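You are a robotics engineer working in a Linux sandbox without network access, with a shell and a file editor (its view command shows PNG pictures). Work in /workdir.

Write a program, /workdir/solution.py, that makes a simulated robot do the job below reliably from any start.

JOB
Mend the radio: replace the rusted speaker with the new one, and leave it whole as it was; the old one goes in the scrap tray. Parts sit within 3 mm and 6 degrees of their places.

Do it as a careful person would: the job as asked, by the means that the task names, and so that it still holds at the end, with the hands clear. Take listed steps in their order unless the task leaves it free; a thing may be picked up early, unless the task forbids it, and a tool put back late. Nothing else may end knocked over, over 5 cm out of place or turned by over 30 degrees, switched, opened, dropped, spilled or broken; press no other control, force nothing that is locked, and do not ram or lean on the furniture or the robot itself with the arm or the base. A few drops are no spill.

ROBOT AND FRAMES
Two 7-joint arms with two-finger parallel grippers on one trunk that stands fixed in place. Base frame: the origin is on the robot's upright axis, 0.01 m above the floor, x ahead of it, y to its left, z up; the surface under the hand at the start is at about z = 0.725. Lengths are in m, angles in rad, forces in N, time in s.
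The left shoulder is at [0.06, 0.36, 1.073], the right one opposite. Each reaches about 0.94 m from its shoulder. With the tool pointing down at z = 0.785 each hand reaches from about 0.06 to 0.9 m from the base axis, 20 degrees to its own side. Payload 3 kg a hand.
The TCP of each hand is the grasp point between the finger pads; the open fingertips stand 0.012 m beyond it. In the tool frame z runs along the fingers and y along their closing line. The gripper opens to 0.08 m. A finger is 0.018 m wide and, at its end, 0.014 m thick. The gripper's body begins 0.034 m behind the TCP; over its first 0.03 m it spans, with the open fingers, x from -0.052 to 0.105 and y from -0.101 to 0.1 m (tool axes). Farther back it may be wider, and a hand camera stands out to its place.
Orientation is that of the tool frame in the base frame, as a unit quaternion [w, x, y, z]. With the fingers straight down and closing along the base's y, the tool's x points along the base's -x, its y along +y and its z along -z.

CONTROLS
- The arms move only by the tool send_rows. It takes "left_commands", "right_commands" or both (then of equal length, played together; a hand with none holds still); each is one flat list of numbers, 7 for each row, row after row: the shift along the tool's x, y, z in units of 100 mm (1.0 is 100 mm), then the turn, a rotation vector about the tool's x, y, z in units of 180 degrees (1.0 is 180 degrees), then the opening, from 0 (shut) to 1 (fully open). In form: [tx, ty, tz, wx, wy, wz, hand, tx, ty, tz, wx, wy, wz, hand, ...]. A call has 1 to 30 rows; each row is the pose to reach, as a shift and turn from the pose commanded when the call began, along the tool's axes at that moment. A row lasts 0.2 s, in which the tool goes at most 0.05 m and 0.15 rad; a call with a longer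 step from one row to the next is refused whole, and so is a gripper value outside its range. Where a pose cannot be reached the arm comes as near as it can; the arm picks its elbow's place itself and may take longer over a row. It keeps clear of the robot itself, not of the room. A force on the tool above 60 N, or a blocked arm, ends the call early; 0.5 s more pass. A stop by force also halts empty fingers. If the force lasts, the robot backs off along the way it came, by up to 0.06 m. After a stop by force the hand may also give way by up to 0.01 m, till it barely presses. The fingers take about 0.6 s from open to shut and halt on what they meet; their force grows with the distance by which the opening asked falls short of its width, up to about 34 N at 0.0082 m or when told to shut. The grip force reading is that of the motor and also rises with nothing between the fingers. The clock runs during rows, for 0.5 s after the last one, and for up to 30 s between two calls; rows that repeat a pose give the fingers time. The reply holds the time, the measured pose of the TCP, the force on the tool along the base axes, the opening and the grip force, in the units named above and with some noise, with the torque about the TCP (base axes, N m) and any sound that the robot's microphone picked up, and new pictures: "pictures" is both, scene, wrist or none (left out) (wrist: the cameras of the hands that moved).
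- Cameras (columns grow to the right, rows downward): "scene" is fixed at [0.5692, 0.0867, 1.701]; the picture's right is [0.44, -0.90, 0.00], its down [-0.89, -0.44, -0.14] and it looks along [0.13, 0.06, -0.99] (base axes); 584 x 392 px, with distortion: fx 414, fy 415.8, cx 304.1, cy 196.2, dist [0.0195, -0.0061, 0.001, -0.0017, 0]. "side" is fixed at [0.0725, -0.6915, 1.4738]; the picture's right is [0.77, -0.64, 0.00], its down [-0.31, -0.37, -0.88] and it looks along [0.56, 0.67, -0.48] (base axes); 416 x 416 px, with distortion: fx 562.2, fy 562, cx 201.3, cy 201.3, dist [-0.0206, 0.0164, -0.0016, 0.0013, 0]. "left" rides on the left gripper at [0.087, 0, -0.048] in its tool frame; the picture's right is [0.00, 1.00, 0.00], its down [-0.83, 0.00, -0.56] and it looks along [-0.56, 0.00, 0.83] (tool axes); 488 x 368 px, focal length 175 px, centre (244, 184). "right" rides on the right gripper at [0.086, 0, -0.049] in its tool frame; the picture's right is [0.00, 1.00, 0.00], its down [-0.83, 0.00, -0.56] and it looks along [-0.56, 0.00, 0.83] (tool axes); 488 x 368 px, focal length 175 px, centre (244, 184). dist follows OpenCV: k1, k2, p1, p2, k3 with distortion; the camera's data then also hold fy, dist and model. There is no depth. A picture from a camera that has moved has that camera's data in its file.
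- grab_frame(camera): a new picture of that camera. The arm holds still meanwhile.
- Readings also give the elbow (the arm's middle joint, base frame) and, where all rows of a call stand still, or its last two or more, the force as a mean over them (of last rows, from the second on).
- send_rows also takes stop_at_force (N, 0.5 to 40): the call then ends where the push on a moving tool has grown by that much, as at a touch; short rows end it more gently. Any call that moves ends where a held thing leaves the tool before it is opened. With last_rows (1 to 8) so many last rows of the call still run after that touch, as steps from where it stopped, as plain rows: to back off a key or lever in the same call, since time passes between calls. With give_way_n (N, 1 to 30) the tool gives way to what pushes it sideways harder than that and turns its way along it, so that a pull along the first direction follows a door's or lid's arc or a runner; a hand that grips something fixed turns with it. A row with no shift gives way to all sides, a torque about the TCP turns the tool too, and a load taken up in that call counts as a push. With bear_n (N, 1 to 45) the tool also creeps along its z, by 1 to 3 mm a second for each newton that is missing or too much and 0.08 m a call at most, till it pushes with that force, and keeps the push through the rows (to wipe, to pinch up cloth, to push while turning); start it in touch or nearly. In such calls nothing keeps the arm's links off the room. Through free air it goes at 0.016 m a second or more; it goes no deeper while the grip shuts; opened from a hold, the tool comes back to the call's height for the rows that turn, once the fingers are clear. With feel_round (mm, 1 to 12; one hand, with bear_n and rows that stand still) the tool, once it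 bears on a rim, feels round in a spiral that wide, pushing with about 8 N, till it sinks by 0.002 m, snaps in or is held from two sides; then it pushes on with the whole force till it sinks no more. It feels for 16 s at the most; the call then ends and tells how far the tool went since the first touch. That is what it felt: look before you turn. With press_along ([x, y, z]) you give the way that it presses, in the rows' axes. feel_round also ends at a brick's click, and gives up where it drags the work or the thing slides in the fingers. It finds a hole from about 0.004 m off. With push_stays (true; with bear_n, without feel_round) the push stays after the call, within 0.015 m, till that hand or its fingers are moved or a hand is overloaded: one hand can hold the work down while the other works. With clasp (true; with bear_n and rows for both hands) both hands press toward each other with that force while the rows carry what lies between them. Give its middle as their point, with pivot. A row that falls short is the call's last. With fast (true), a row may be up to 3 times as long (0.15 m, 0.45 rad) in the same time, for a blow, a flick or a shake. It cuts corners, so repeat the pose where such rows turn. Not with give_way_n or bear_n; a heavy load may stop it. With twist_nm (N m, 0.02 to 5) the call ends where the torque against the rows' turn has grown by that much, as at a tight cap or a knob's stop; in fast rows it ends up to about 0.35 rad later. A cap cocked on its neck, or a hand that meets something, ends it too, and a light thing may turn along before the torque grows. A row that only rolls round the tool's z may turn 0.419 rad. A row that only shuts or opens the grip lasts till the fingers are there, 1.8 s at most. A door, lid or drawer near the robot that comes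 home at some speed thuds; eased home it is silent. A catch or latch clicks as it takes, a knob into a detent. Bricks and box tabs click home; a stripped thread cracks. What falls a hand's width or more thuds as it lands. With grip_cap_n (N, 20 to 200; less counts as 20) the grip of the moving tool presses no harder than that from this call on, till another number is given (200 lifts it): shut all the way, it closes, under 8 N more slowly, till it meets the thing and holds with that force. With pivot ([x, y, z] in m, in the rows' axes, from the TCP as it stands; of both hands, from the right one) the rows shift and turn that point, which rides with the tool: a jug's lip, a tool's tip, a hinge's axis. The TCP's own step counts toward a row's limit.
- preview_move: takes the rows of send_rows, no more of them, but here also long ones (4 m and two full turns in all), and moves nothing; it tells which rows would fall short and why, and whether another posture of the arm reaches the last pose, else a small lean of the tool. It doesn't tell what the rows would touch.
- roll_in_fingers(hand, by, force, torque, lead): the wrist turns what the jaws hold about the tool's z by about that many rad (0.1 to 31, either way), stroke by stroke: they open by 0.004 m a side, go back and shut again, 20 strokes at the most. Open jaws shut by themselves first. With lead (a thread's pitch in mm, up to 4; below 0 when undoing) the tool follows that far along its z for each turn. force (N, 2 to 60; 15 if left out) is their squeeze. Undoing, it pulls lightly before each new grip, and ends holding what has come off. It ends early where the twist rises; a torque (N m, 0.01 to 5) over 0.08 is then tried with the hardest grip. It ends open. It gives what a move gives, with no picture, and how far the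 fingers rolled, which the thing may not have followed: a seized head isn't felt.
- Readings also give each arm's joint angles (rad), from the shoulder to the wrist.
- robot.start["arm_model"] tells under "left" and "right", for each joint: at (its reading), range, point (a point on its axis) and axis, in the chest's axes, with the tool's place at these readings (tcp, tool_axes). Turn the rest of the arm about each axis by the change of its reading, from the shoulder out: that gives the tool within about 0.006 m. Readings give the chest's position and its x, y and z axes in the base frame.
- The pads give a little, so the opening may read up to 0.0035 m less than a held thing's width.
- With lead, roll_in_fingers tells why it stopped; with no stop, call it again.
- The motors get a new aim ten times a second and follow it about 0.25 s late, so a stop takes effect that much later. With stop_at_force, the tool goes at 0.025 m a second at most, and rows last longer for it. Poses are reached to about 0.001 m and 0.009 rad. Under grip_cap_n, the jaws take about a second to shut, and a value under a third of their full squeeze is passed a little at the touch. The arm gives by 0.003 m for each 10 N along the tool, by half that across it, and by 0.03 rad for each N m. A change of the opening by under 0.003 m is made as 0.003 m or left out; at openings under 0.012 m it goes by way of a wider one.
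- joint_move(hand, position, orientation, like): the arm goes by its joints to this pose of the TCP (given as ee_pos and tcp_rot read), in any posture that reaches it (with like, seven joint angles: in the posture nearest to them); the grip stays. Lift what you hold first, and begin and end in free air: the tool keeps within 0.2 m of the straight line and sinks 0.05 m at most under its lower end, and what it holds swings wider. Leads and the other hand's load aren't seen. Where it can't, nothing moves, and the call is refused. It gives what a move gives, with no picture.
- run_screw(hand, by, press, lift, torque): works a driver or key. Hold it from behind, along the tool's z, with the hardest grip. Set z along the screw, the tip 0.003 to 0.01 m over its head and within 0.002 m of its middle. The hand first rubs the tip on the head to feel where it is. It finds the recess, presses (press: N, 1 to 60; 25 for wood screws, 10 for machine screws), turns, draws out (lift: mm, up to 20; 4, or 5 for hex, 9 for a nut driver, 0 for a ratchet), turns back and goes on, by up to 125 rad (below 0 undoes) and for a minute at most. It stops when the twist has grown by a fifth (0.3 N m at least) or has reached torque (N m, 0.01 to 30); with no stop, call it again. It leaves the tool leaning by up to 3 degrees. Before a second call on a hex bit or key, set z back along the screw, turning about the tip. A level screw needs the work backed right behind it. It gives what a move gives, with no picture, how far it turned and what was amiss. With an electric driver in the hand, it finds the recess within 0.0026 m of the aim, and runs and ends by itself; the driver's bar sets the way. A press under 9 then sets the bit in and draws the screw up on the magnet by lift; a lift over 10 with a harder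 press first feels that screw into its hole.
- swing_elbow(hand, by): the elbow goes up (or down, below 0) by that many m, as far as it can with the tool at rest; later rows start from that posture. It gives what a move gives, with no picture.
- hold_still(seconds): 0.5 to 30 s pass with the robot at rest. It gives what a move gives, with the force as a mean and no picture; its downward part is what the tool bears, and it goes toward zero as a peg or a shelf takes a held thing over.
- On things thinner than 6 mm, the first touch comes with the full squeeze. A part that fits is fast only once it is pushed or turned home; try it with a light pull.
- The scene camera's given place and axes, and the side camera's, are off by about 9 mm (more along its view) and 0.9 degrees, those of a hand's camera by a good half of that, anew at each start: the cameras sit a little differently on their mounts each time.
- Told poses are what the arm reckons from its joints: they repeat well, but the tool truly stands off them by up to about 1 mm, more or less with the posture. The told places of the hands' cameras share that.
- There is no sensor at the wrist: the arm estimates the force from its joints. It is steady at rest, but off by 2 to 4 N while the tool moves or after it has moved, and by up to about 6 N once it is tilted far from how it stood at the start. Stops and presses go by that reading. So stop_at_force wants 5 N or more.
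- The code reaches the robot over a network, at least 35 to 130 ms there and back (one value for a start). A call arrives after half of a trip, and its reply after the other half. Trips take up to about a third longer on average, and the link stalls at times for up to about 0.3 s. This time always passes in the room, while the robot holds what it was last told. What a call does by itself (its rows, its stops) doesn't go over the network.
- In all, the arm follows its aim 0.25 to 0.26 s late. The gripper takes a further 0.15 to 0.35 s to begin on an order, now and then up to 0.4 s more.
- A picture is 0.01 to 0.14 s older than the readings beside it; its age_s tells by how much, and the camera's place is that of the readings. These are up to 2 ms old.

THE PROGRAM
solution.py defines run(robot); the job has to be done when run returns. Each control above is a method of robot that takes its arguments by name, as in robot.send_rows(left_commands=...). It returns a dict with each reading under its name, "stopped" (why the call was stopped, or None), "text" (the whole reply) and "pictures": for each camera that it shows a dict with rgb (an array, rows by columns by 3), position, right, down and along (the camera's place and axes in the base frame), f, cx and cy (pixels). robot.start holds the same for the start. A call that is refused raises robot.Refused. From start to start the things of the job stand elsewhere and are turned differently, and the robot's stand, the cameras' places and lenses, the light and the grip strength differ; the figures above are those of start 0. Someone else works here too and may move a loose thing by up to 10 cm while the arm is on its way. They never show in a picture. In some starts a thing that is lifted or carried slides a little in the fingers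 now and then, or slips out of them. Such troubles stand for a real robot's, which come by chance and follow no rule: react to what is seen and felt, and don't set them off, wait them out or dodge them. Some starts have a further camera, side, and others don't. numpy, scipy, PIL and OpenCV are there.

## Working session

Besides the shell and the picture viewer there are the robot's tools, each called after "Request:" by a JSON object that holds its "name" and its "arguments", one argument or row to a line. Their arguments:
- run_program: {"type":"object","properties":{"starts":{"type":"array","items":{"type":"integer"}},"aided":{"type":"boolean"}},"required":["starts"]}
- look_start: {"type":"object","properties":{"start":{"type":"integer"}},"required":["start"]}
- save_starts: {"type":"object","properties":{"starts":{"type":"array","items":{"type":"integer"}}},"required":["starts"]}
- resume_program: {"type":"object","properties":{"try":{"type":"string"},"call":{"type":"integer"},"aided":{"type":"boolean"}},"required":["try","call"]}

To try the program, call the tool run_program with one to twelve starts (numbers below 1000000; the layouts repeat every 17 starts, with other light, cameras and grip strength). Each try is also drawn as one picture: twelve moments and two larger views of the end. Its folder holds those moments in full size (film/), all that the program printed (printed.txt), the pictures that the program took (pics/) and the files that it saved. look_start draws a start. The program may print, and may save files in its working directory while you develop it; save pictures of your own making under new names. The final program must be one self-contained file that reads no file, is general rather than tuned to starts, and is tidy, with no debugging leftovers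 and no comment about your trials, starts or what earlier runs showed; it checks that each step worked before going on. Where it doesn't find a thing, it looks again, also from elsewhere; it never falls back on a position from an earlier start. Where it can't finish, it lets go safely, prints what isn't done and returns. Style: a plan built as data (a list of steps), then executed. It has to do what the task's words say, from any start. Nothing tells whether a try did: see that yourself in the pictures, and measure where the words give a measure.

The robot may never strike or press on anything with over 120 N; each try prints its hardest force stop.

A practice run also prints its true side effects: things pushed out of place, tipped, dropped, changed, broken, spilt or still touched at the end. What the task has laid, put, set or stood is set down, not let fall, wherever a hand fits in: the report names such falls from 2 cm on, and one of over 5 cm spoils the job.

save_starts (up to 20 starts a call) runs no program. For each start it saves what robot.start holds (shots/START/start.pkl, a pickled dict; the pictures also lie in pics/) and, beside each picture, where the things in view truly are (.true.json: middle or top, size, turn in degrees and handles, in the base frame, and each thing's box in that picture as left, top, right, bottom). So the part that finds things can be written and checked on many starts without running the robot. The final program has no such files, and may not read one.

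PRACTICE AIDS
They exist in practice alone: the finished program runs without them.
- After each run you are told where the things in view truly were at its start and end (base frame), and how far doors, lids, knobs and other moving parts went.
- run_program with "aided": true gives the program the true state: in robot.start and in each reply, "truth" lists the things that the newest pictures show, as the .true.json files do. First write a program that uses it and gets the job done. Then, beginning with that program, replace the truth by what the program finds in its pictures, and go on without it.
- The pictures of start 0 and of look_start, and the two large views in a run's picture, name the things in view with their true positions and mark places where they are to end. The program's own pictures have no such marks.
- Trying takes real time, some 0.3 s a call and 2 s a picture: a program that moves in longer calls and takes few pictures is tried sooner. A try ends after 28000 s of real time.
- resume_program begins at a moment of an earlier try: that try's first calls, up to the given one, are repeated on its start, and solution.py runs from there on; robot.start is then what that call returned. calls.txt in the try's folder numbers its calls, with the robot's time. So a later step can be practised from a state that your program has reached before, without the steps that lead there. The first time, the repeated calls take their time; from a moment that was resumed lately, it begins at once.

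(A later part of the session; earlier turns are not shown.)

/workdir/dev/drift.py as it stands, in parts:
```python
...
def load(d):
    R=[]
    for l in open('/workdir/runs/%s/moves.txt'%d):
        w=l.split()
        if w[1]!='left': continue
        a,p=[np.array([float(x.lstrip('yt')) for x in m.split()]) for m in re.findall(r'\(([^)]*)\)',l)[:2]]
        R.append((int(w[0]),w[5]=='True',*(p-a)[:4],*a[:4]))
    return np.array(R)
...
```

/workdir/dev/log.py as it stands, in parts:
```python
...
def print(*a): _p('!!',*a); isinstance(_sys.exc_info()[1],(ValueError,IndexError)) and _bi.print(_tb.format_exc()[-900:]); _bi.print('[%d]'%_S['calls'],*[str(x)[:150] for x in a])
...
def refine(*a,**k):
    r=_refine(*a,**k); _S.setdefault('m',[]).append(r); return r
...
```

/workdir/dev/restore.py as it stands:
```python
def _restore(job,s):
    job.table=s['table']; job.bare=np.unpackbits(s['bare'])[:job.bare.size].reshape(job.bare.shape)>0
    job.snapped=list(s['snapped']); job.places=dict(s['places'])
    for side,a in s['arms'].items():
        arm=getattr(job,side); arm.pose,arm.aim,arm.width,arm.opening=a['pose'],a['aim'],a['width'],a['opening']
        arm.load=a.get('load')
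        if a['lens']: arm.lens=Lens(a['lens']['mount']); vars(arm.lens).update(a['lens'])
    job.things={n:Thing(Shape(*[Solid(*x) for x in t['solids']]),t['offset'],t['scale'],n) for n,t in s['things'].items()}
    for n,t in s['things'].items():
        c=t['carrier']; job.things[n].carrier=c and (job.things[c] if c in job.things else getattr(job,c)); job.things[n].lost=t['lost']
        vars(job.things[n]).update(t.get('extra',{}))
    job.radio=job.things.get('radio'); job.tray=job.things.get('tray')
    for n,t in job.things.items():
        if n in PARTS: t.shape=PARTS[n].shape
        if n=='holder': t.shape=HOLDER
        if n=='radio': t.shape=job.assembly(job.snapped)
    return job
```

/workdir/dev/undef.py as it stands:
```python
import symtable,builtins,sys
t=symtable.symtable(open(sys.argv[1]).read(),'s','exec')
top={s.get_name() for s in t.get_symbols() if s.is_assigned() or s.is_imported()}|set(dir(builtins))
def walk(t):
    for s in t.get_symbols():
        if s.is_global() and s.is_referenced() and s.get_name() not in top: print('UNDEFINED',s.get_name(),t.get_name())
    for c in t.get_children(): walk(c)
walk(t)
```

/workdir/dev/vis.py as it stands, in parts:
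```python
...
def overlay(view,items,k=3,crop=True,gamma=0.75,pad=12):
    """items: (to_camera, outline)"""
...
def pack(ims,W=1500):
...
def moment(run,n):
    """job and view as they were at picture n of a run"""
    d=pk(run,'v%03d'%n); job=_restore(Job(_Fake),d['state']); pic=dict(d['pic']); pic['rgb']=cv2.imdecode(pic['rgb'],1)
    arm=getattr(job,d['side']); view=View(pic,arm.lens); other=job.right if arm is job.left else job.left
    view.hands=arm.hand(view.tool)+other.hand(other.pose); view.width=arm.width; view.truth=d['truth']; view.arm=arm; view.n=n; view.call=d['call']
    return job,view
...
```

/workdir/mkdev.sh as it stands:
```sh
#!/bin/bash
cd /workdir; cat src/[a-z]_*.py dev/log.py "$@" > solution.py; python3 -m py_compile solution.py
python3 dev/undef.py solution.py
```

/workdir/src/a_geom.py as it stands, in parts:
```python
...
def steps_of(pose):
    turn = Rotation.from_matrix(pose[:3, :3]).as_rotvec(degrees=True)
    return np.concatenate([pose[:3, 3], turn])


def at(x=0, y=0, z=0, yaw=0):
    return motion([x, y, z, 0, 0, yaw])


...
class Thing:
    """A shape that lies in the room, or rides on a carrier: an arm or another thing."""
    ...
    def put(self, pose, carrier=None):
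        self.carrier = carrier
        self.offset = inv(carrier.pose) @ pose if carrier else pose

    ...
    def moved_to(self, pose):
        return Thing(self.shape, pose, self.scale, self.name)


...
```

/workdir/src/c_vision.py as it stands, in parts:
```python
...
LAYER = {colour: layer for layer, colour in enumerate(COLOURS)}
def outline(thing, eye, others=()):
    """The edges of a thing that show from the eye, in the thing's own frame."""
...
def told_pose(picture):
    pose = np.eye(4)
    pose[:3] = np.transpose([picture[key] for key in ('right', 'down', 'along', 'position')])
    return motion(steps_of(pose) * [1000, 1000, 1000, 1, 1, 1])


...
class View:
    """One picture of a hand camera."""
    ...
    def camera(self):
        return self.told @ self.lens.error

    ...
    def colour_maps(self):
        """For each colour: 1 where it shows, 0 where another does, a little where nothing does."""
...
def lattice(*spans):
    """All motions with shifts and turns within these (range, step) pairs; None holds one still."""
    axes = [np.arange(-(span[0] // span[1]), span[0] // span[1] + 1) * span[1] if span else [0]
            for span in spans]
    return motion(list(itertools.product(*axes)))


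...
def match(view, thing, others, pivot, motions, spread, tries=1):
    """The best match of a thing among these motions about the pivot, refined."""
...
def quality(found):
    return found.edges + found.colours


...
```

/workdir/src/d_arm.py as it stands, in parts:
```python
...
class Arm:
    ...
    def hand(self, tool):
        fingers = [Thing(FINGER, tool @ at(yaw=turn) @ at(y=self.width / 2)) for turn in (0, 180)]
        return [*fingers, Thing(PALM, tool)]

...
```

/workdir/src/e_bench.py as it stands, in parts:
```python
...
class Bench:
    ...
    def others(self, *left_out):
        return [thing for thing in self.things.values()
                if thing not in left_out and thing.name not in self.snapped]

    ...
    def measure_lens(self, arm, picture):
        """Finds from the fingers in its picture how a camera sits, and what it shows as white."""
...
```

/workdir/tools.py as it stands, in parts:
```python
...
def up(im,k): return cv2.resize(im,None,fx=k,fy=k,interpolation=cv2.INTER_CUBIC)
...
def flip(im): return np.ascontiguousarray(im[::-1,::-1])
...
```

View /workdir/tmp/ends.png

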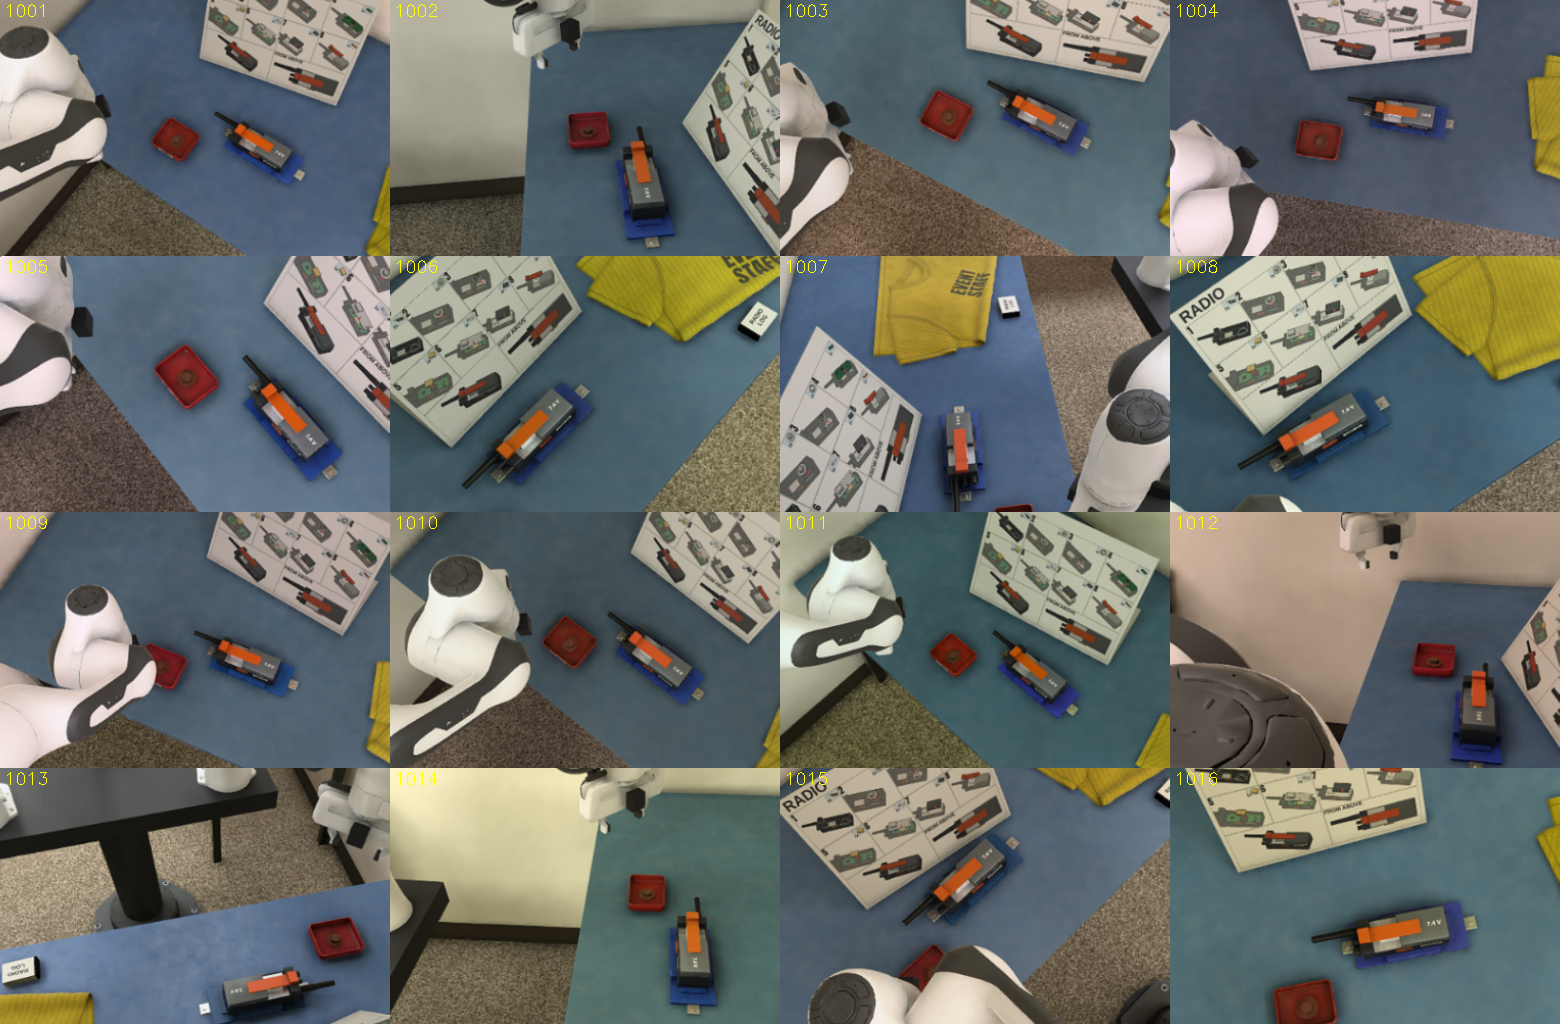

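Request:
{"name": "run_program", "arguments": {
  "starts": [1017,52341,73102,118877,240563,391004,655219,908431]
}}

```text
start 1017: the program ran to its end; ended at 726 s after 417 calls; force stops 0; side effects: none; picture: runs/076_start1017/film.png
truly, at the start (base frame, m): new speaker middle [0.641, 0.07, 0.75], turned -82.0 degrees; radio chassis middle [0.786, 0.219, 0.795], turned -92.0 degrees; flat battery pack middle [0.785, 0.193, 0.797], turned -92.0 degrees; belt clip middle [0.788, 0.256, 0.813], turned -92.0 degrees; scrap tray top [0.695, 0.443, 0.747], turned -92.0 degrees; scrap tray middle [0.695, 0.443, 0.755], turned -92.0 degrees; radio housing middle [0.787, 0.275, 0.783], turned -92.0 degrees; log book middle [0.593, -0.264, 0.752], turned -88.0 degrees
truly, at the end (base frame, m): new speaker middle [0.785, 0.187, 0.762], turned -81.0 degrees; radio chassis middle [0.786, 0.219, 0.795], turned -92.0 degrees; flat battery pack middle [0.785, 0.193, 0.797], turned -92.0 degrees; belt clip middle [0.788, 0.256, 0.813], turned -92.0 degrees; scrap tray top [0.696, 0.442, 0.747], turned -92.0 degrees; scrap tray middle [0.696, 0.442, 0.755], turned -92.0 degrees; yellow t-shirt middle [0.777, -0.4, 0.748], its own corners (two of the hem, then the upper outer ends) [[0.999, -0.13, 0.745], [0.979, -0.627, 0.745], [0.639, -0.762, 0.748], [0.936, -0.109, 0.747]], the middle of its top edge [0.907, -0.493, 0.749], 61% lying open; log book middle [0.593, -0.264, 0.752], turned -88.0 degrees; radio housing middle [0.787, 0.275, 0.783], turned -92.0 degrees; torch middle [0.779, -0.752, 0.786], turned -92.0 degrees; earpiece case middle [0.859, -0.745, 0.755], turned -92.0 degrees
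The radio is mended.

start 52341: the program ran to its end; ended at 764 s after 467 calls; force stops 0; side effects: none; picture: runs/076_start52341/film.png
truly, at the start (base frame, m): new speaker middle [0.735, -0.079, 0.741], turned -118.0 degrees; radio chassis middle [0.815, 0.149, 0.781], turned -96.0 degrees; flat battery pack middle [0.813, 0.126, 0.783], turned -96.0 degrees; belt clip middle [0.819, 0.182, 0.797], turned -96.0 degrees; scrap tray top [0.739, 0.378, 0.738], turned -96.0 degrees; log book middle [0.589, -0.32, 0.743], turned -92.0 degrees; scrap tray middle [0.739, 0.378, 0.745], turned -96.0 degrees; yellow t-shirt middle [0.764, -0.468, 0.739], its own corners (two of the hem, then the upper outer ends) [[1.003, -0.213, 0.736], [0.95, -0.708, 0.736], [0.601, -0.82, 0.737], [0.942, -0.188, 0.737]], the middle of its top edge [0.887, -0.569, 0.74], 61% lying open
truly, at the end (base frame, m): new speaker middle [0.812, 0.121, 0.751], turned -117.0 degrees; radio chassis middle [0.816, 0.149, 0.781], turned -96.0 degrees; flat battery pack middle [0.813, 0.126, 0.783], turned -95.0 degrees; belt clip middle [0.819, 0.183, 0.797], turned -95.0 degrees; rusted speaker middle [0.74, 0.38, 0.744], turned -91.0 degrees; scrap tray top [0.739, 0.378, 0.738], turned -96.0 degrees; scrap tray middle [0.739, 0.378, 0.745], turned -96.0 degrees; yellow t-shirt middle [0.764, -0.468, 0.739], its own corners (two of the hem, then the upper outer ends) [[1.003, -0.213, 0.736], [0.95, -0.708, 0.736], [0.601, -0.82, 0.737], [0.942, -0.188, 0.737]], the middle of its top edge [0.887, -0.569, 0.74], 61% lying open; log book middle [0.589, -0.32, 0.743], turned -92.0 degrees; radio housing middle [0.819, 0.199, 0.77], turned -96.0 degrees; torch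 middle [0.742, -0.819, 0.783], turned -96.0 degrees; earpiece case middle [0.822, -0.817, 0.746], turned -96.0 degrees
The radio is mended.

start 73102: the program ran to its end; ended at 776 s after 452 calls; force stops 0; side effects: none; picture: runs/076_start73102/film.png
truly, at the start (base frame, m): new speaker middle [0.824, -0.043, 0.743], turned -110.0 degrees; radio chassis middle [0.807, 0.122, 0.784], turned -99.0 degrees; flat battery pack middle [0.803, 0.099, 0.786], turned -99.0 degrees; belt clip middle [0.812, 0.156, 0.8], turned -99.0 degrees; scrap tray top [0.742, 0.355, 0.74], turned -99.0 degrees; scrap tray middle [0.742, 0.355, 0.747], turned -99.0 degrees; log book middle [0.558, -0.335, 0.745], turned -95.0 degrees; radio housing middle [0.814, 0.173, 0.773], turned -99.0 degrees
truly, at the end (base frame, m): new speaker middle [0.803, 0.093, 0.753], turned -110.0 degrees; radio chassis middle [0.807, 0.123, 0.784], turned -99.0 degrees; flat battery pack middle [0.804, 0.099, 0.786], turned -99.0 degrees; belt clip middle [0.813, 0.157, 0.8], turned -99.0 degrees; rusted speaker middle [0.745, 0.352, 0.747], turned -90.0 degrees; scrap tray top [0.743, 0.355, 0.74], turned -99.0 degrees; yellow t-shirt middle [0.725, -0.492, 0.741], its own corners (two of the hem, then the upper outer ends) [[0.977, -0.249, 0.738], [0.899, -0.741, 0.738], [0.545, -0.835, 0.739], [0.917, -0.221, 0.739]], the middle of its top edge [0.844, -0.599, 0.742], 61% lying open; log book middle [0.558, -0.335, 0.745], turned -95.0 degrees; scrap tray middle [0.743, 0.355, 0.747], turned -99.0 degrees; radio housing middle [0.814, 0.174, 0.773], turned -99.0 degrees
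radio to holder: the load slipped in the left hand
The radio is mended.

start 118877: the program ran to its end; ended at 810 s after 488 calls; force stops 0; side effects: none; picture: runs/076_start118877/film.png
truly, at the start (base frame, m): new speaker middle [0.861, -0.05, 0.738], turned -109.0 degrees; radio chassis middle [0.822, 0.173, 0.782], turned -96.0 degrees; flat battery pack middle [0.819, 0.147, 0.784], turned -96.0 degrees; belt clip middle [0.826, 0.209, 0.8], turned -96.0 degrees; scrap tray top [0.746, 0.402, 0.735], turned -96.0 degrees; scrap tray middle [0.746, 0.402, 0.742], turned -96.0 degrees; log book middle [0.595, -0.296, 0.74], turned -92.0 degrees; radio housing middle [0.827, 0.228, 0.77], turned -96.0 degrees
truly, at the end (base frame, m): new speaker middle [0.819, 0.141, 0.749], turned -110.0 degrees; radio chassis middle [0.821, 0.173, 0.782], turned -96.0 degrees; flat battery pack middle [0.819, 0.147, 0.784], turned -96.0 degrees; belt clip middle [0.825, 0.209, 0.8], turned -96.0 degrees; rusted speaker middle [0.744, 0.4, 0.742], turned -90.0 degrees; scrap tray top [0.748, 0.402, 0.735], turned -96.0 degrees; scrap tray middle [0.748, 0.402, 0.742], turned -96.0 degrees; yellow t-shirt middle [0.77, -0.444, 0.736], its own corners (two of the hem, then the upper outer ends) [[1.01, -0.19, 0.732], [0.956, -0.685, 0.733], [0.606, -0.795, 0.735], [0.948, -0.165, 0.734]], the middle of its top edge [0.893, -0.546, 0.737], 61% lying open; log book middle [0.595, -0.296, 0.74], turned -92.0 degrees; radio housing middle [0.826, 0.228, 0.77], turned -96.0 degrees
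The radio is mended.

start 240563: the program ran to its end; ended at 706 s after 433 calls; force stops 0; side effects: none; picture: runs/076_start240563/film.png
truly, at the start (base frame, m): new speaker middle [0.861, -0.049, 0.738], turned -109.0 degrees; radio chassis middle [0.822, 0.173, 0.782], turned -96.0 degrees; flat battery pack middle [0.819, 0.148, 0.784], turned -96.0 degrees; belt clip middle [0.826, 0.21, 0.8], turned -96.0 degrees; scrap tray top [0.746, 0.403, 0.735], turned -96.0 degrees; log book middle [0.595, -0.295, 0.74], turned -92.0 degrees; scrap tray middle [0.746, 0.403, 0.742], turned -96.0 degrees; radio housing middle [0.827, 0.228, 0.77], turned -96.0 degrees
truly, at the end (base frame, m): new speaker middle [0.819, 0.142, 0.749], turned -109.0 degrees; radio chassis middle [0.822, 0.174, 0.782], turned -96.0 degrees; flat battery pack middle [0.819, 0.148, 0.784], turned -96.0 degrees; belt clip middle [0.826, 0.21, 0.8], turned -96.0 degrees; rusted speaker middle [0.746, 0.401, 0.742], turned -90.0 degrees; scrap tray top [0.746, 0.403, 0.735], turned -96.0 degrees; scrap tray middle [0.746, 0.403, 0.742], turned -96.0 degrees; yellow t-shirt middle [0.77, -0.444, 0.735], its own corners (two of the hem, then the upper outer ends) [[1.01, -0.19, 0.732], [0.956, -0.684, 0.732], [0.606, -0.796, 0.734], [0.948, -0.164, 0.734]], the middle of its top edge [0.893, -0.545, 0.737], 61% lying open; log book middle [0.595, -0.295, 0.74], turned -92.0 degrees; radio housing middle [0.826, 0.229, 0.77], turned -96.0 degrees; torch middle [0.747, -0.795, 0.774], turned -96.0 degrees; earpiece case middle [0.828, -0.793, 0.743], turned -96.0 degrees
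The radio is mended.

start 391004: the program ran to its end; ended at 786 s after 471 calls; force stops 0; side effects: none; picture: runs/076_start391004/film.png
truly, at the start (base frame, m): new speaker middle [0.659, 0.029, 0.749], turned -80.0 degrees; radio chassis middle [0.808, 0.168, 0.793], turned -96.0 degrees; flat battery pack middle [0.805, 0.143, 0.794], turned -96.0 degrees; belt clip middle [0.811, 0.203, 0.809], turned -96.0 degrees; scrap tray top [0.73, 0.397, 0.747], turned -96.0 degrees; log book middle [0.584, -0.302, 0.751], turned -92.0 degrees; scrap tray middle [0.73, 0.397, 0.754], turned -96.0 degrees; radio housing middle [0.812, 0.221, 0.78], turned -96.0 degrees
truly, at the end (base frame, m): new speaker middle [0.805, 0.137, 0.76], turned -81.0 degrees; radio chassis middle [0.808, 0.168, 0.793], turned -96.0 degrees; flat battery pack middle [0.805, 0.143, 0.794], turned -96.0 degrees; belt clip middle [0.811, 0.204, 0.809], turned -96.0 degrees; rusted speaker middle [0.732, 0.393, 0.753], turned -90.0 degrees; scrap tray top [0.73, 0.397, 0.747], turned -96.0 degrees; scrap tray middle [0.73, 0.397, 0.754], turned -96.0 degrees; yellow t-shirt middle [0.759, -0.45, 0.747], its own corners (two of the hem, then the upper outer ends) [[0.998, -0.194, 0.744], [0.947, -0.689, 0.744], [0.599, -0.802, 0.745], [0.936, -0.169, 0.745]], the middle of its top edge [0.884, -0.55, 0.748], 61% lying open; log book middle [0.584, -0.302, 0.751], turned -92.0 degrees; radio housing middle [0.812, 0.222, 0.78], turned -96.0 degrees
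The radio is mended.

start 655219: the program ran to its end; ended at 723 s after 455 calls; force stops 0; side effects: none; picture: runs/076_start655219/film.png
truly, at the start (base frame, m): new speaker middle [0.68, -0.02, 0.74], turned -125.0 degrees; radio chassis middle [0.784, 0.223, 0.783], turned -93.0 degrees; flat battery pack middle [0.783, 0.198, 0.785], turned -93.0 degrees; belt clip middle [0.785, 0.258, 0.799], turned -93.0 degrees; scrap tray top [0.693, 0.447, 0.737], turned -93.0 degrees; scrap tray middle [0.693, 0.447, 0.744], turned -93.0 degrees; radio housing middle [0.785, 0.276, 0.771], turned -93.0 degrees; log book middle [0.588, -0.259, 0.742], turned -89.0 degrees
truly, at the end (base frame, m): new speaker middle [0.782, 0.192, 0.751], turned -125.0 degrees; radio chassis middle [0.784, 0.223, 0.783], turned -93.0 degrees; flat battery pack middle [0.783, 0.198, 0.785], turned -93.0 degrees; belt clip middle [0.785, 0.258, 0.799], turned -93.0 degrees; rusted speaker middle [0.692, 0.446, 0.744], turned -90.0 degrees; scrap tray top [0.694, 0.447, 0.737], turned -93.0 degrees; scrap tray middle [0.694, 0.447, 0.744], turned -93.0 degrees; yellow t-shirt middle [0.771, -0.396, 0.738], its own corners (two of the hem, then the upper outer ends) [[0.994, -0.127, 0.735], [0.972, -0.624, 0.735], [0.631, -0.758, 0.737], [0.932, -0.106, 0.736]], the middle of its top edge [0.901, -0.49, 0.739], 61% lying open; log book middle [0.588, -0.259, 0.742], turned -89.0 degrees; radio housing middle [0.785, 0.276, 0.771], turned -93.0 degrees; torch middle [0.771, -0.748, 0.777], turned -93.0 degrees; earpiece case middle [0.852, -0.741, 0.745], turned -93.0 degrees
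put in clip: the clip is not where it was
The radio is mended.

start 908431: the program ran to its end; ended at 871 s after 537 calls; force stops 1, the hardest at 70 N; side effects: none; picture: runs/076_start908431/film.png
truly, at the start (base frame, m): new speaker middle [0.824, -0.044, 0.743], turned -110.0 degrees; radio chassis middle [0.807, 0.122, 0.784], turned -99.0 degrees; flat battery pack middle [0.803, 0.098, 0.786], turned -99.0 degrees; belt clip middle [0.812, 0.156, 0.8], turned -99.0 degrees; scrap tray top [0.742, 0.355, 0.74], turned -99.0 degrees; scrap tray middle [0.742, 0.355, 0.747], turned -99.0 degrees; log book middle [0.558, -0.335, 0.745], turned -95.0 degrees
truly, at the end (base frame, m): new speaker middle [0.803, 0.093, 0.753], turned -112.0 degrees; radio chassis middle [0.807, 0.122, 0.784], turned -99.0 degrees; flat battery pack middle [0.804, 0.099, 0.786], turned -99.0 degrees; belt clip middle [0.812, 0.156, 0.8], turned -99.0 degrees; rusted speaker middle [0.741, 0.352, 0.747], turned -84.0 degrees; scrap tray top [0.742, 0.355, 0.74], turned -99.0 degrees; yellow t-shirt middle [0.725, -0.492, 0.741], its own corners (two of the hem, then the upper outer ends) [[0.977, -0.249, 0.738], [0.899, -0.741, 0.738], [0.545, -0.835, 0.739], [0.917, -0.221, 0.739]], the middle of its top edge [0.843, -0.599, 0.742], 61% lying open; log book middle [0.558, -0.335, 0.745], turned -95.0 degrees; scrap tray middle [0.742, 0.355, 0.747], turned -99.0 degrees; radio housing middle [0.814, 0.173, 0.773], turned -99.0 degrees
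put in ring: the ring clings to a finger
put in battery: the radio is not where it was
The radio is mended.
```

```bash
cd /workdir && ls runs/076_start1017/pics | grep png | wc -l; ls runs/076_start908431/pics | grep -E "png|jpg" | tr '\n' ' ' | cut -c1-1500; cat > dev/sheet.py <<'EOF'
import sys, glob, cv2, numpy as np
ims=[]
for a in sys.argv[1:]:
    d,idx=a.split(':')
    fs=sorted(glob.glob(f'/workdir/runs/{d}/pics/*.png')+glob.glob(f'/workdir/runs/{d}/pics/*.jpg'))
    for i in idx.split(','):
        f=sorted(glob.glob(f'/workdir/runs/{d}/film/*.png'))[int(i[1:])] if i[0]=='f' else fs[int(i)]
        im=cv2.resize(cv2.imread(f),(366,276),interpolation=cv2.INTER_AREA)
        cv2.putText(im,d.split('start')[-1]+' '+f.split('/')[-1],(4,16),0,0.5,(0,255,255),1)
        ims.append(im)
while len(ims)%4: ims.append(ims[0]*0)
cv2.imwrite('/workdir/tmp/a.png',np.vstack([np.hstack(ims[i:i+4]) for i in range(0,len(ims),4)]))
EOF
```

```text
82
000_left.png 000_right.png 000_scene.png 000_side.png 002_left.png 003_right.png 006_left.png 008_left.png 010_left.png 013_left.png 015_left.png 023_left.png 026_left.png 028_left.png 030_left.png 033_left.png 035_left.png 038_left.png 042_right.png 046_right.png 059_right.png 063_left.png 068_left.png 081_left.png 083_left.png 086_left.png 088_left.png 090_left.png 093_left.png 127_left.png 129_left.png 182_right.png 185_left.png 222_left.png 224_left.png 228_left.png 239_left.png 241_left.png 245_left.png 257_left.png 259_left.png 262_left.png 273_left.png 275_left.png 278_left.png 284_left.png 291_left.png 293_left.png 296_left.png 299_left.png 304_left.png 322_left.png 324_left.png 328_left.png 334_left.png 343_left.png 359_left.png 361_left.png 364_left.png 369_left.png 380_left.png 382_left.png 385_left.png 387_left.png 389_left.png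 392_left.png 403_left.png 405_left.png 408_left.png 413_left.png 423_left.png 425_left.png 428_left.png 433_left.png 443_left.png 445_left.png 448_left.png 453_left.png 463_left.png 472_left.png 474_left.png 477_left.png 483_left.png 485_left.png 494_left.png 496_left.png 498_left.png 500_left.png 503_left.png 505_left.png 507_left.png 509_left.png 511_left.png 514_left.png 519_left.png 529_left.png 540_left.png 542_left.png 545_left.png 551_left.png 560_left.png 566_left.png 569_left.png 574_left.png 589_left.png 
```

```bash
cd /workdir && python3 dev/sheet.py 076_start908431:59,60,61,62,66,67,68,72,78,79,80,81,82,83 076_start1017:f9,f11
```

```text
(no output)
```

View /workdir/tmp/a.png

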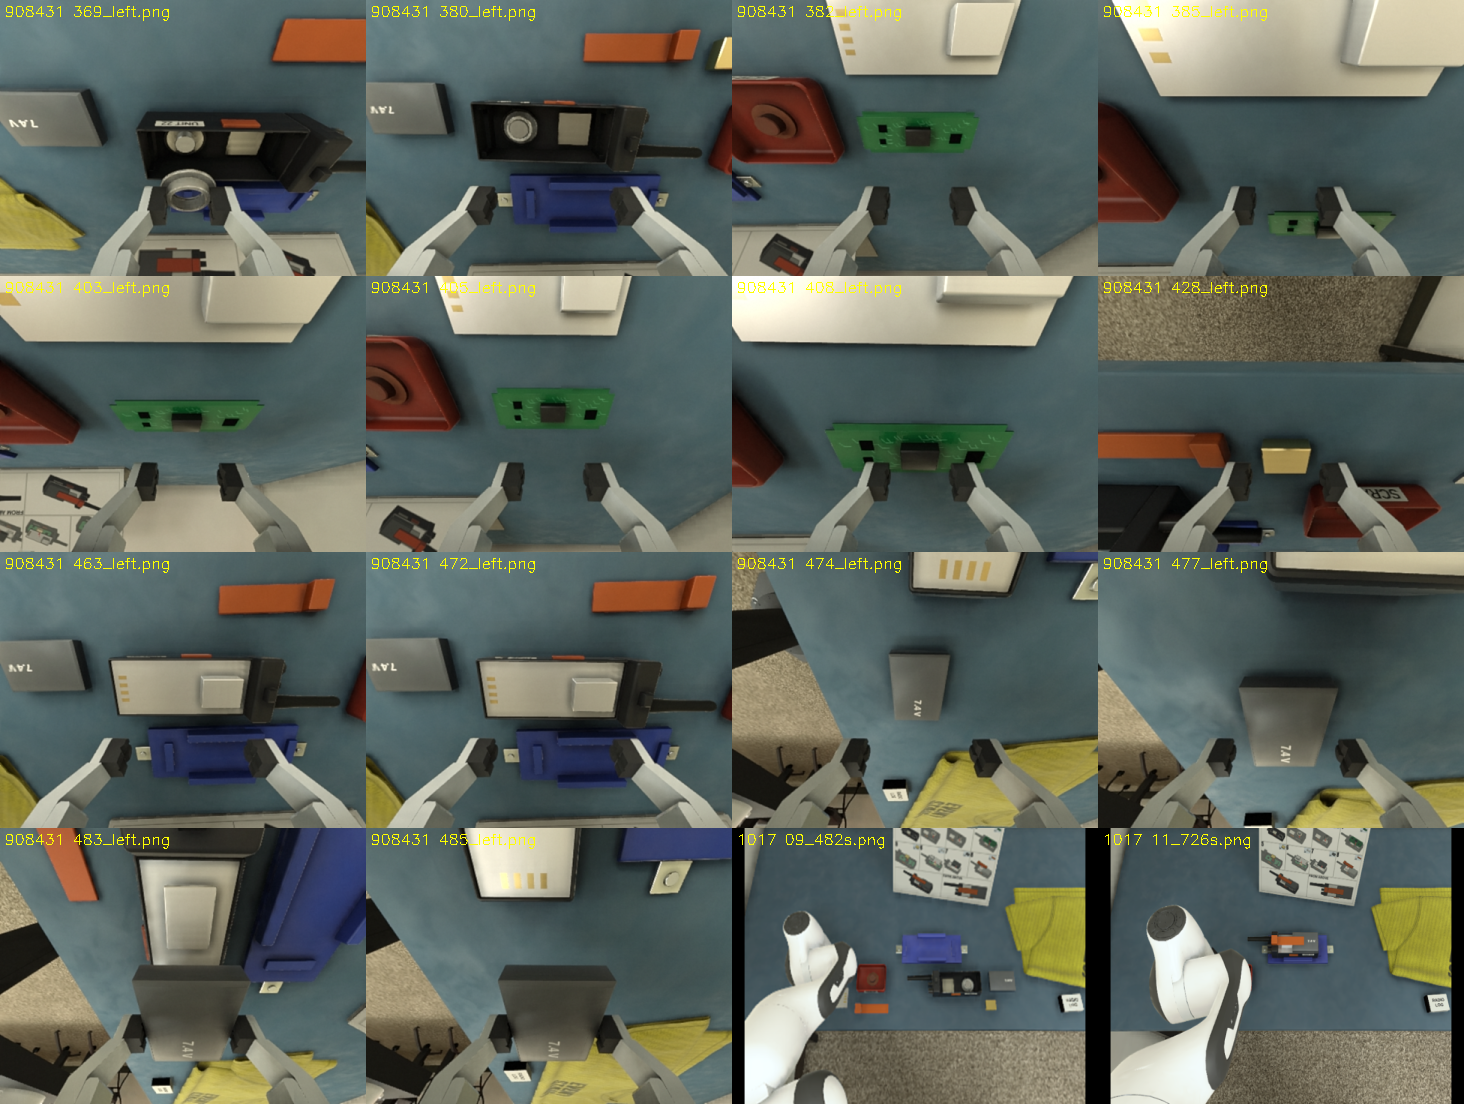

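```bash
cd /workdir && cat > dev/margins.py <<'EOF'
import glob,re,collections,numpy as np
res=collections.defaultdict(list)
for f in sorted(glob.glob('/workdir/runs/0[5-7]*_*/log.txt')):
    held={}
    for l in open(f):
        m=re.search(r'held +(v\d+) ([a-z ]+?) +wide',l)
        if m: held[m[1]]=m[2]
        m=re.search(r'track +(v\d+) radio +(True|False)',l)
        if m and m[1] in held:
            ec=re.findall(r'e(-?[\d.]+) c(-?[\d.]+)',l)
            if ec: res[held[m[1]]].append((float(ec[-1][0]),float(ec[-1][1]),m[2],f.split('/')[-2],m[1]))
for k,v in res.items():
    e=np.array([x[0] for x in v]); c=np.array([x[1] for x in v])
    print(k,len(v),'false',sum(x[2]=='False' for x in v),'e',np.percentile(e,[0,5,25,50]).round(2),'q',np.percentile(e+c,[0,5,25,50]).round(2),'c',np.percentile(c,[0,5,50]).round(2))
    if k in('battery','chassis','board'): print('   ',sorted(v)[:4])
EOF
python3 dev/margins.py; grep -n "def track" -A22 dev/log.py | head -50; cat dev/vis.py
```

```text
new speaker 103 false 0 e [0.7  0.74 0.82 0.87] q [1.43 1.54 1.64 1.7 ] c [0.71 0.76 0.82]
ring 119 false 0 e [0.68 0.73 0.81 0.85] q [1.45 1.51 1.62 1.67] c [0.72 0.76 0.81]
board 102 false 0 e [0.69 0.76 0.87 0.89] q [1.37 1.4  1.54 1.58] c [0.56 0.62 0.7 ]
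    [(0.69, 0.68, 'True', '059_start258', 'v58'), (0.71, 0.66, 'True', '058_start258', 'v55'), (0.72, 0.68, 'True', '072_start289', 'v59'), (0.73, 0.64, 'True', '071_start289', 'v127')]
can 121 false 0 e [0.57 0.61 0.74 0.81] q [1.31 1.35 1.44 1.53] c [0.62 0.65 0.72]
chassis 113 false 0 e [0.33 0.36 0.43 0.48] q [0.97 1.05 1.11 1.2 ] c [0.6  0.63 0.72]
    [(0.33, 0.68, 'True', '058_start259', 'v62'), (0.33, 0.77, 'True', '057_start253', 'v68'), (0.34, 0.63, 'True', '054_start229', 'v86'), (0.35, 0.69, 'True', '055_start235', 'v62')]
battery 106 false 0 e [0.63 0.68 0.74 0.78] q [1.05 1.16 1.26 1.33] c [0.31 0.41 0.56]
    [(0.63, 0.61, 'True', '073_start299', 'v70'), (0.63, 0.64, 'True', '058_start258', 'v125'), (0.64, 0.54, 'True', '058_start257', 'v69'), (0.64, 0.62, 'True', '071_start288', 'v63')]
clip 96 false 0 e [0.66 0.7  0.78 0.81] q [1.55 1.6  1.69 1.73] c [0.8  0.87 0.91]
import sys; sys.path.insert(0,'/workdir')
from tools import *
for f in sorted(glob.glob('/workdir/src/[a-z]_*.py')): exec(compile(open(f).read(),f,'exec'))
exec(open('/workdir/dev/restore.py').read())
np.set_printoptions(precision=2,suppress=True,linewidth=190)
def overlay(view,items,k=3,crop=True,gamma=0.75,pad=12):
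    """items: (to_camera, outline)"""
    im=(255*np.clip(view.rgb/230.,0,1)**gamma).astype(np.uint8); im=up(im,k); allp=[]
    for fr,e in items:
        if not len(e.points): continue
        px,n=view.trace(fr,e); gap,cl=view.nearest_edges(px,n,2); allp.append(px[view.inside(px)])
        for p,g,c,w in zip(px,gap,cl,e.weights):
            col=(255,0,255) if c<0.3 else (0,255,0) if abs(g)<0.4 else (255,255,0) if abs(g)<0.9 else (255,0,0)
            q=((p+0.5)*k-0.5)*16
            if np.abs(q).max()<1e6: cv2.circle(im,(int(q[0]),int(q[1])),22 if w==1 else 14,col,-1,cv2.LINE_AA,4)
    if crop and allp and len(np.concatenate(allp)):
        a=np.concatenate(allp); lo=np.maximum(a.min(0)-pad,0)*k; hi=(a.max(0)+pad)*k
        im=im[int(lo[1]):int(hi[1]),int(lo[0]):int(hi[0])]
    return flip(im)
def show(view,things,k=3,**kw):
    return overlay(view,[(inv(view.camera)@t.frame,outline(t,view.eye,view.hands+[o for o in things if o is not t])) for t in things],k,**kw)
def pack(ims,W=1500):
    rows=[];cur=[];w=0
    for i in ims:
        if w+i.shape[1]>W and cur: rows.append(cur);cur=[];w=0
        cur.append(i);w+=i.shape[1]+4
    rows.append(cur)
    H=sum(max(i.shape[0] for i in r)+4 for r in rows); Wm=max(sum(i.shape[1]+4 for i in r) for r in rows)
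    G=np.zeros((H,Wm,3),np.uint8);y=0
    for r in rows:
        x=0
        for i in r: G[y:y+i.shape[0],x:x+i.shape[1]]=i; x+=i.shape[1]+4
        y+=max(i.shape[0] for i in r)+4
    return G
class _Fake: start=start(0)
def moment(run,n):
    """job and view as they were at picture n of a run"""
    d=pk(run,'v%03d'%n); job=_restore(Job(_Fake),d['state']); pic=dict(d['pic']); pic['rgb']=cv2.imdecode(pic['rgb'],1)
    arm=getattr(job,d['side']); view=View(pic,arm.lens); other=job.right if arm is job.left else job.left
    view.hands=arm.hand(view.tool)+other.hand(other.pose); view.width=arm.width; view.truth=d['truth']; view.arm=arm; view.n=n; view.call=d['call']
    return job,view
def nviews(run): return len(glob.glob(rundir(run)+'/v*.pkl'))
restore=_restore
```

```bash
cd /workdir/dev && cat > t20.py <<'EOF'
from vis import *
ims=[]
for run,n in (((58,259),62),((57,253),68),((72,296),77)):
    job,view=moment(run,n)
    r=job.radio
    ims.append(overlay(view,[(inv(view.camera)@r.frame,outline(r,view.eye,job.others(r)+view.hands))],2,crop=False)[:,250:750])
cv2.imwrite('/workdir/tmp/a.png',pack(ims,1600)[...,::-1])
EOF
python3 t20.py
```

```text
(no output)
```

View /workdir/tmp/a.png

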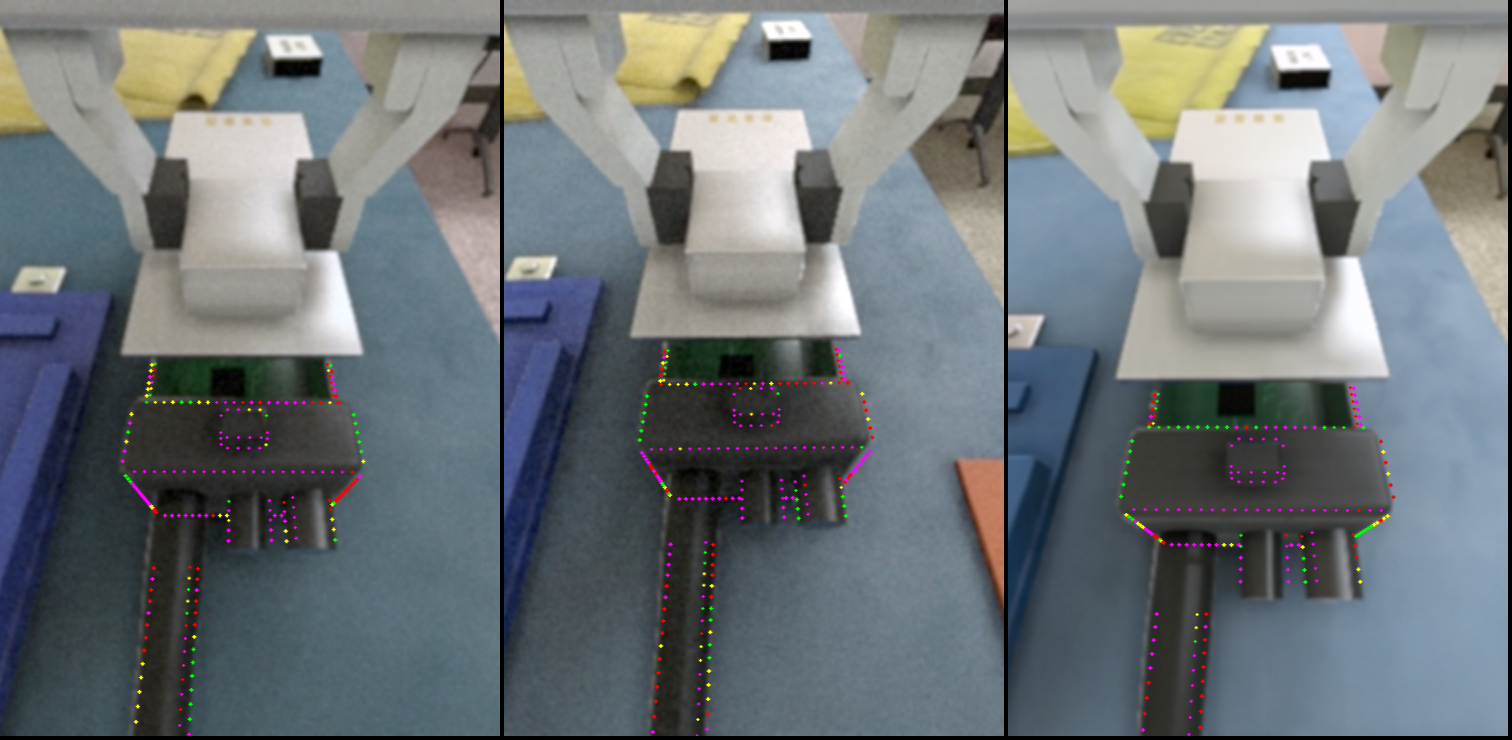

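```bash
cd /workdir/dev && cat > t21.py <<'EOF'
from vis import *
import json
D='/workdir/runs/076_start908431/pics/'
def pic(n):
    p=json.load(open(D+n+'.json')); p['rgb']=cv2.imread(D+n+'.png')[...,::-1].copy(); return p
print({k:v for k,v in pic('483_left').items() if k!='rgb'})
job,view0=moment((73,299),70)
arm=job.left; mount=arm.lens.mount
p=pic('002_left'); arm.pose=told_pose(p)@inv(mount); arm.width=80; job.measure_lens(arm,p); print(steps_of(arm.lens.error),arm.lens.white)
job.table=737.0
for t in job.things.values():
    if t.name!='tray': t.scale=0.955
job.things['holder'].put(at(807,122,745,-9))
def view_of(n,w):
    v=View(pic(n),arm.lens); arm.width=w; arm.pose=v.tool; v.hands=arm.hand(v.tool); v.width=w; return v
r=job.radio; v=view_of('472_left',80)
c=v.eye+140*v.camera[:3,2]; r.put(at(c[0],c[1],job.table,-9)@at(y=-5))
best=max(((quality(m),s,m) for s in (0.93,0.945,0.96,0.975,0.99) for t in [Thing(r.shape,r.pose,s)] for m in [match(v,t,v.hands,r.pose,lattice((12,1.5),(12,1.5),None,None,None,(6,1.5)),(3,3,1,0,0,3),3)]),key=lambda x:x[0])
print(best[:2],best[2][1:3]); r.scale=best[1]; r.put(best[2].pose)
b=job.things['battery']; b.scale=r.scale
v=view_of('483_left',58*r.scale)
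m=refine(v,r,[b]+v.hands,r.pose,(3,3,.15,0,0,3),[best[2].sighting]); print(m[1:3],steps_of(inv(r.pose)@m.pose))
ims=[overlay(v,[(inv(v.camera)@r.moved_to(m.pose).frame,m.sighting[1])],2,crop=False)[200:,250:750]]
for col in('silver','black'): ims.append(flip(up(np.uint8(255*np.dstack([v.colour_maps[LAYER[col]]]*3)),2))[200:,250:750])
print(cv2.cvtColor(v.rgb/200,cv2.COLOR_RGB2HSV)[[50,70,100,130,170],255])
cv2.imwrite('/workdir/tmp/a.png',pack(ims,1600)[...,::-1])
EOF
python3 t21.py
```

```text
{'position': [0.7026, 0.1461, 0.8683], 'right': [0.9839, -0.1791, -0.0022], 'down': [-0.1465, -0.8114, 0.5658], 'along': [-0.1032, -0.5564, -0.8245], 'f': 175.4, 'cx': 244.0, 'cy': 184.0, 'age_s': 0.043}
[-1.87  1.07  6.76  0.   -0.1  -0.15] [198. 197. 178.]
(np.float64(1.6852284192127513), 0.99) (np.float64(0.7505647519932216), np.float64(0.9346636672195298))
(np.float64(0.26039222858624567), np.float64(0.5633291594115305)) [ 0.03  0.03 -0.07  0.    0.    0.01]
[[37.6   0.04  0.8 ]
 [45.23  0.06  0.65]
 [32.4   0.08  0.9 ]
 [36.13  0.09  0.76]
 [41.17  0.11  0.56]]
```

View /workdir/tmp/a.png

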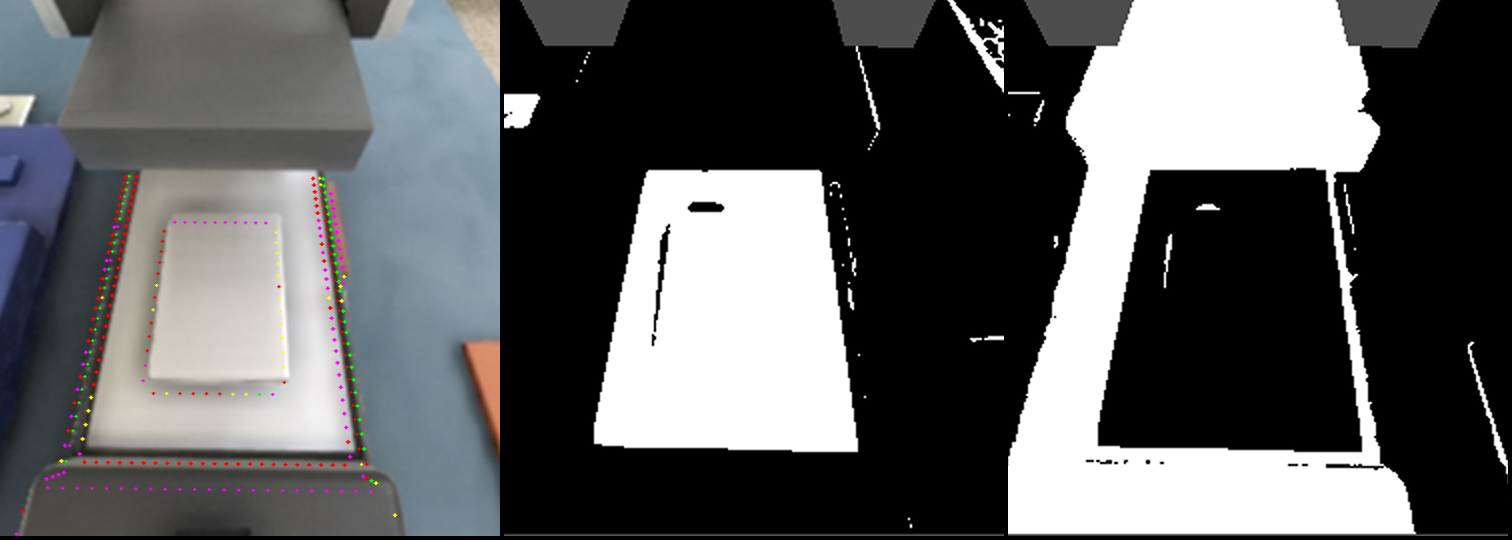

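```bash
cd /workdir && cp solution.py bak/final_24of24.py && cp -r src bak/13 && md5sum solution.py && ./mkdev.sh
```

```text
77c60384ed1c9ae89409d0c63b77053c  solution.py
```

Request:
{"name": "run_program", "arguments": {
  "starts": [908431,1016],
  "aided": true
}}

```text
start 908431: the program ran to its end; ended at 762 s after 484 calls; force stops 1, the hardest at 85 N; side effects: none; picture: runs/077_start908431/film.png
truly, at the start (base frame, m): new speaker middle [0.824, -0.044, 0.743], turned -110.0 degrees; radio chassis middle [0.807, 0.122, 0.784], turned -99.0 degrees; flat battery pack middle [0.803, 0.098, 0.786], turned -99.0 degrees; belt clip middle [0.812, 0.156, 0.8], turned -99.0 degrees; scrap tray top [0.742, 0.355, 0.74], turned -99.0 degrees; scrap tray middle [0.742, 0.355, 0.747], turned -99.0 degrees; log book middle [0.558, -0.335, 0.745], turned -95.0 degrees
truly, at the end (base frame, m): new speaker middle [0.804, 0.093, 0.753], turned -113.0 degrees; radio chassis middle [0.808, 0.123, 0.784], turned -99.0 degrees; flat battery pack middle [0.804, 0.099, 0.786], turned -99.0 degrees; belt clip middle [0.813, 0.156, 0.8], turned -99.0 degrees; rusted speaker middle [0.742, 0.354, 0.747], turned -89.0 degrees; scrap tray top [0.742, 0.355, 0.74], turned -99.0 degrees; yellow t-shirt middle [0.725, -0.492, 0.741], its own corners (two of the hem, then the upper outer ends) [[0.977, -0.249, 0.738], [0.899, -0.741, 0.738], [0.545, -0.835, 0.739], [0.917, -0.221, 0.739]], the middle of its top edge [0.843, -0.599, 0.742], 61% lying open; log book middle [0.558, -0.335, 0.745], turned -95.0 degrees; scrap tray middle [0.742, 0.355, 0.747], turned -99.0 degrees; radio housing middle [0.814, 0.174, 0.773], turned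 -99.0 degrees
[37] still v16 new speaker False e0.00 c0.00 TRUE d[52.8 37.7 -0.3] yaw+0.0 tilt 0
[299] put in ring: the ring clings to a finger
[306] put in ring: the ring clings to a finger
[484] The radio is mended.
calls 484 pics 85 sim 762 real 619

start 1016: the program ran to its end; ended at 732 s after 445 calls; force stops 0; side effects: none; picture: runs/077_start1016/film.png
truly, at the start (base frame, m): new speaker middle [0.861, -0.05, 0.738], turned -109.0 degrees; radio chassis middle [0.822, 0.173, 0.782], turned -96.0 degrees; flat battery pack middle [0.819, 0.147, 0.784], turned -96.0 degrees; belt clip middle [0.826, 0.209, 0.8], turned -96.0 degrees; scrap tray top [0.746, 0.402, 0.735], turned -96.0 degrees; log book middle [0.595, -0.296, 0.74], turned -92.0 degrees; scrap tray middle [0.746, 0.402, 0.742], turned -96.0 degrees; radio housing middle [0.827, 0.228, 0.77], turned -96.0 degrees
truly, at the end (base frame, m): new speaker middle [0.819, 0.142, 0.749], turned -109.0 degrees; radio chassis middle [0.823, 0.173, 0.782], turned -96.0 degrees; flat battery pack middle [0.82, 0.147, 0.784], turned -97.0 degrees; belt clip middle [0.827, 0.21, 0.8], turned -96.0 degrees; rusted speaker middle [0.745, 0.401, 0.742], turned -90.0 degrees; scrap tray top [0.748, 0.402, 0.735], turned -96.0 degrees; scrap tray middle [0.748, 0.402, 0.742], turned -96.0 degrees; yellow t-shirt middle [0.77, -0.444, 0.735], its own corners (two of the hem, then the upper outer ends) [[1.01, -0.19, 0.732], [0.956, -0.685, 0.732], [0.606, -0.796, 0.734], [0.948, -0.165, 0.734]], the middle of its top edge [0.893, -0.546, 0.737], 61% lying open; log book middle [0.595, -0.296, 0.74], turned -92.0 degrees; radio housing middle [0.827, 0.228, 0.77],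 turned -96.0 degrees; torch middle [0.747, -0.795, 0.774], turned -96.0 degrees
[274] still v50 ring False e0.07 c0.43 TRUE d[30.   3.5  0.4] yaw+0.0 tilt 0
[445] The radio is mended.
calls 445 pics 81 sim 732 real 597
```

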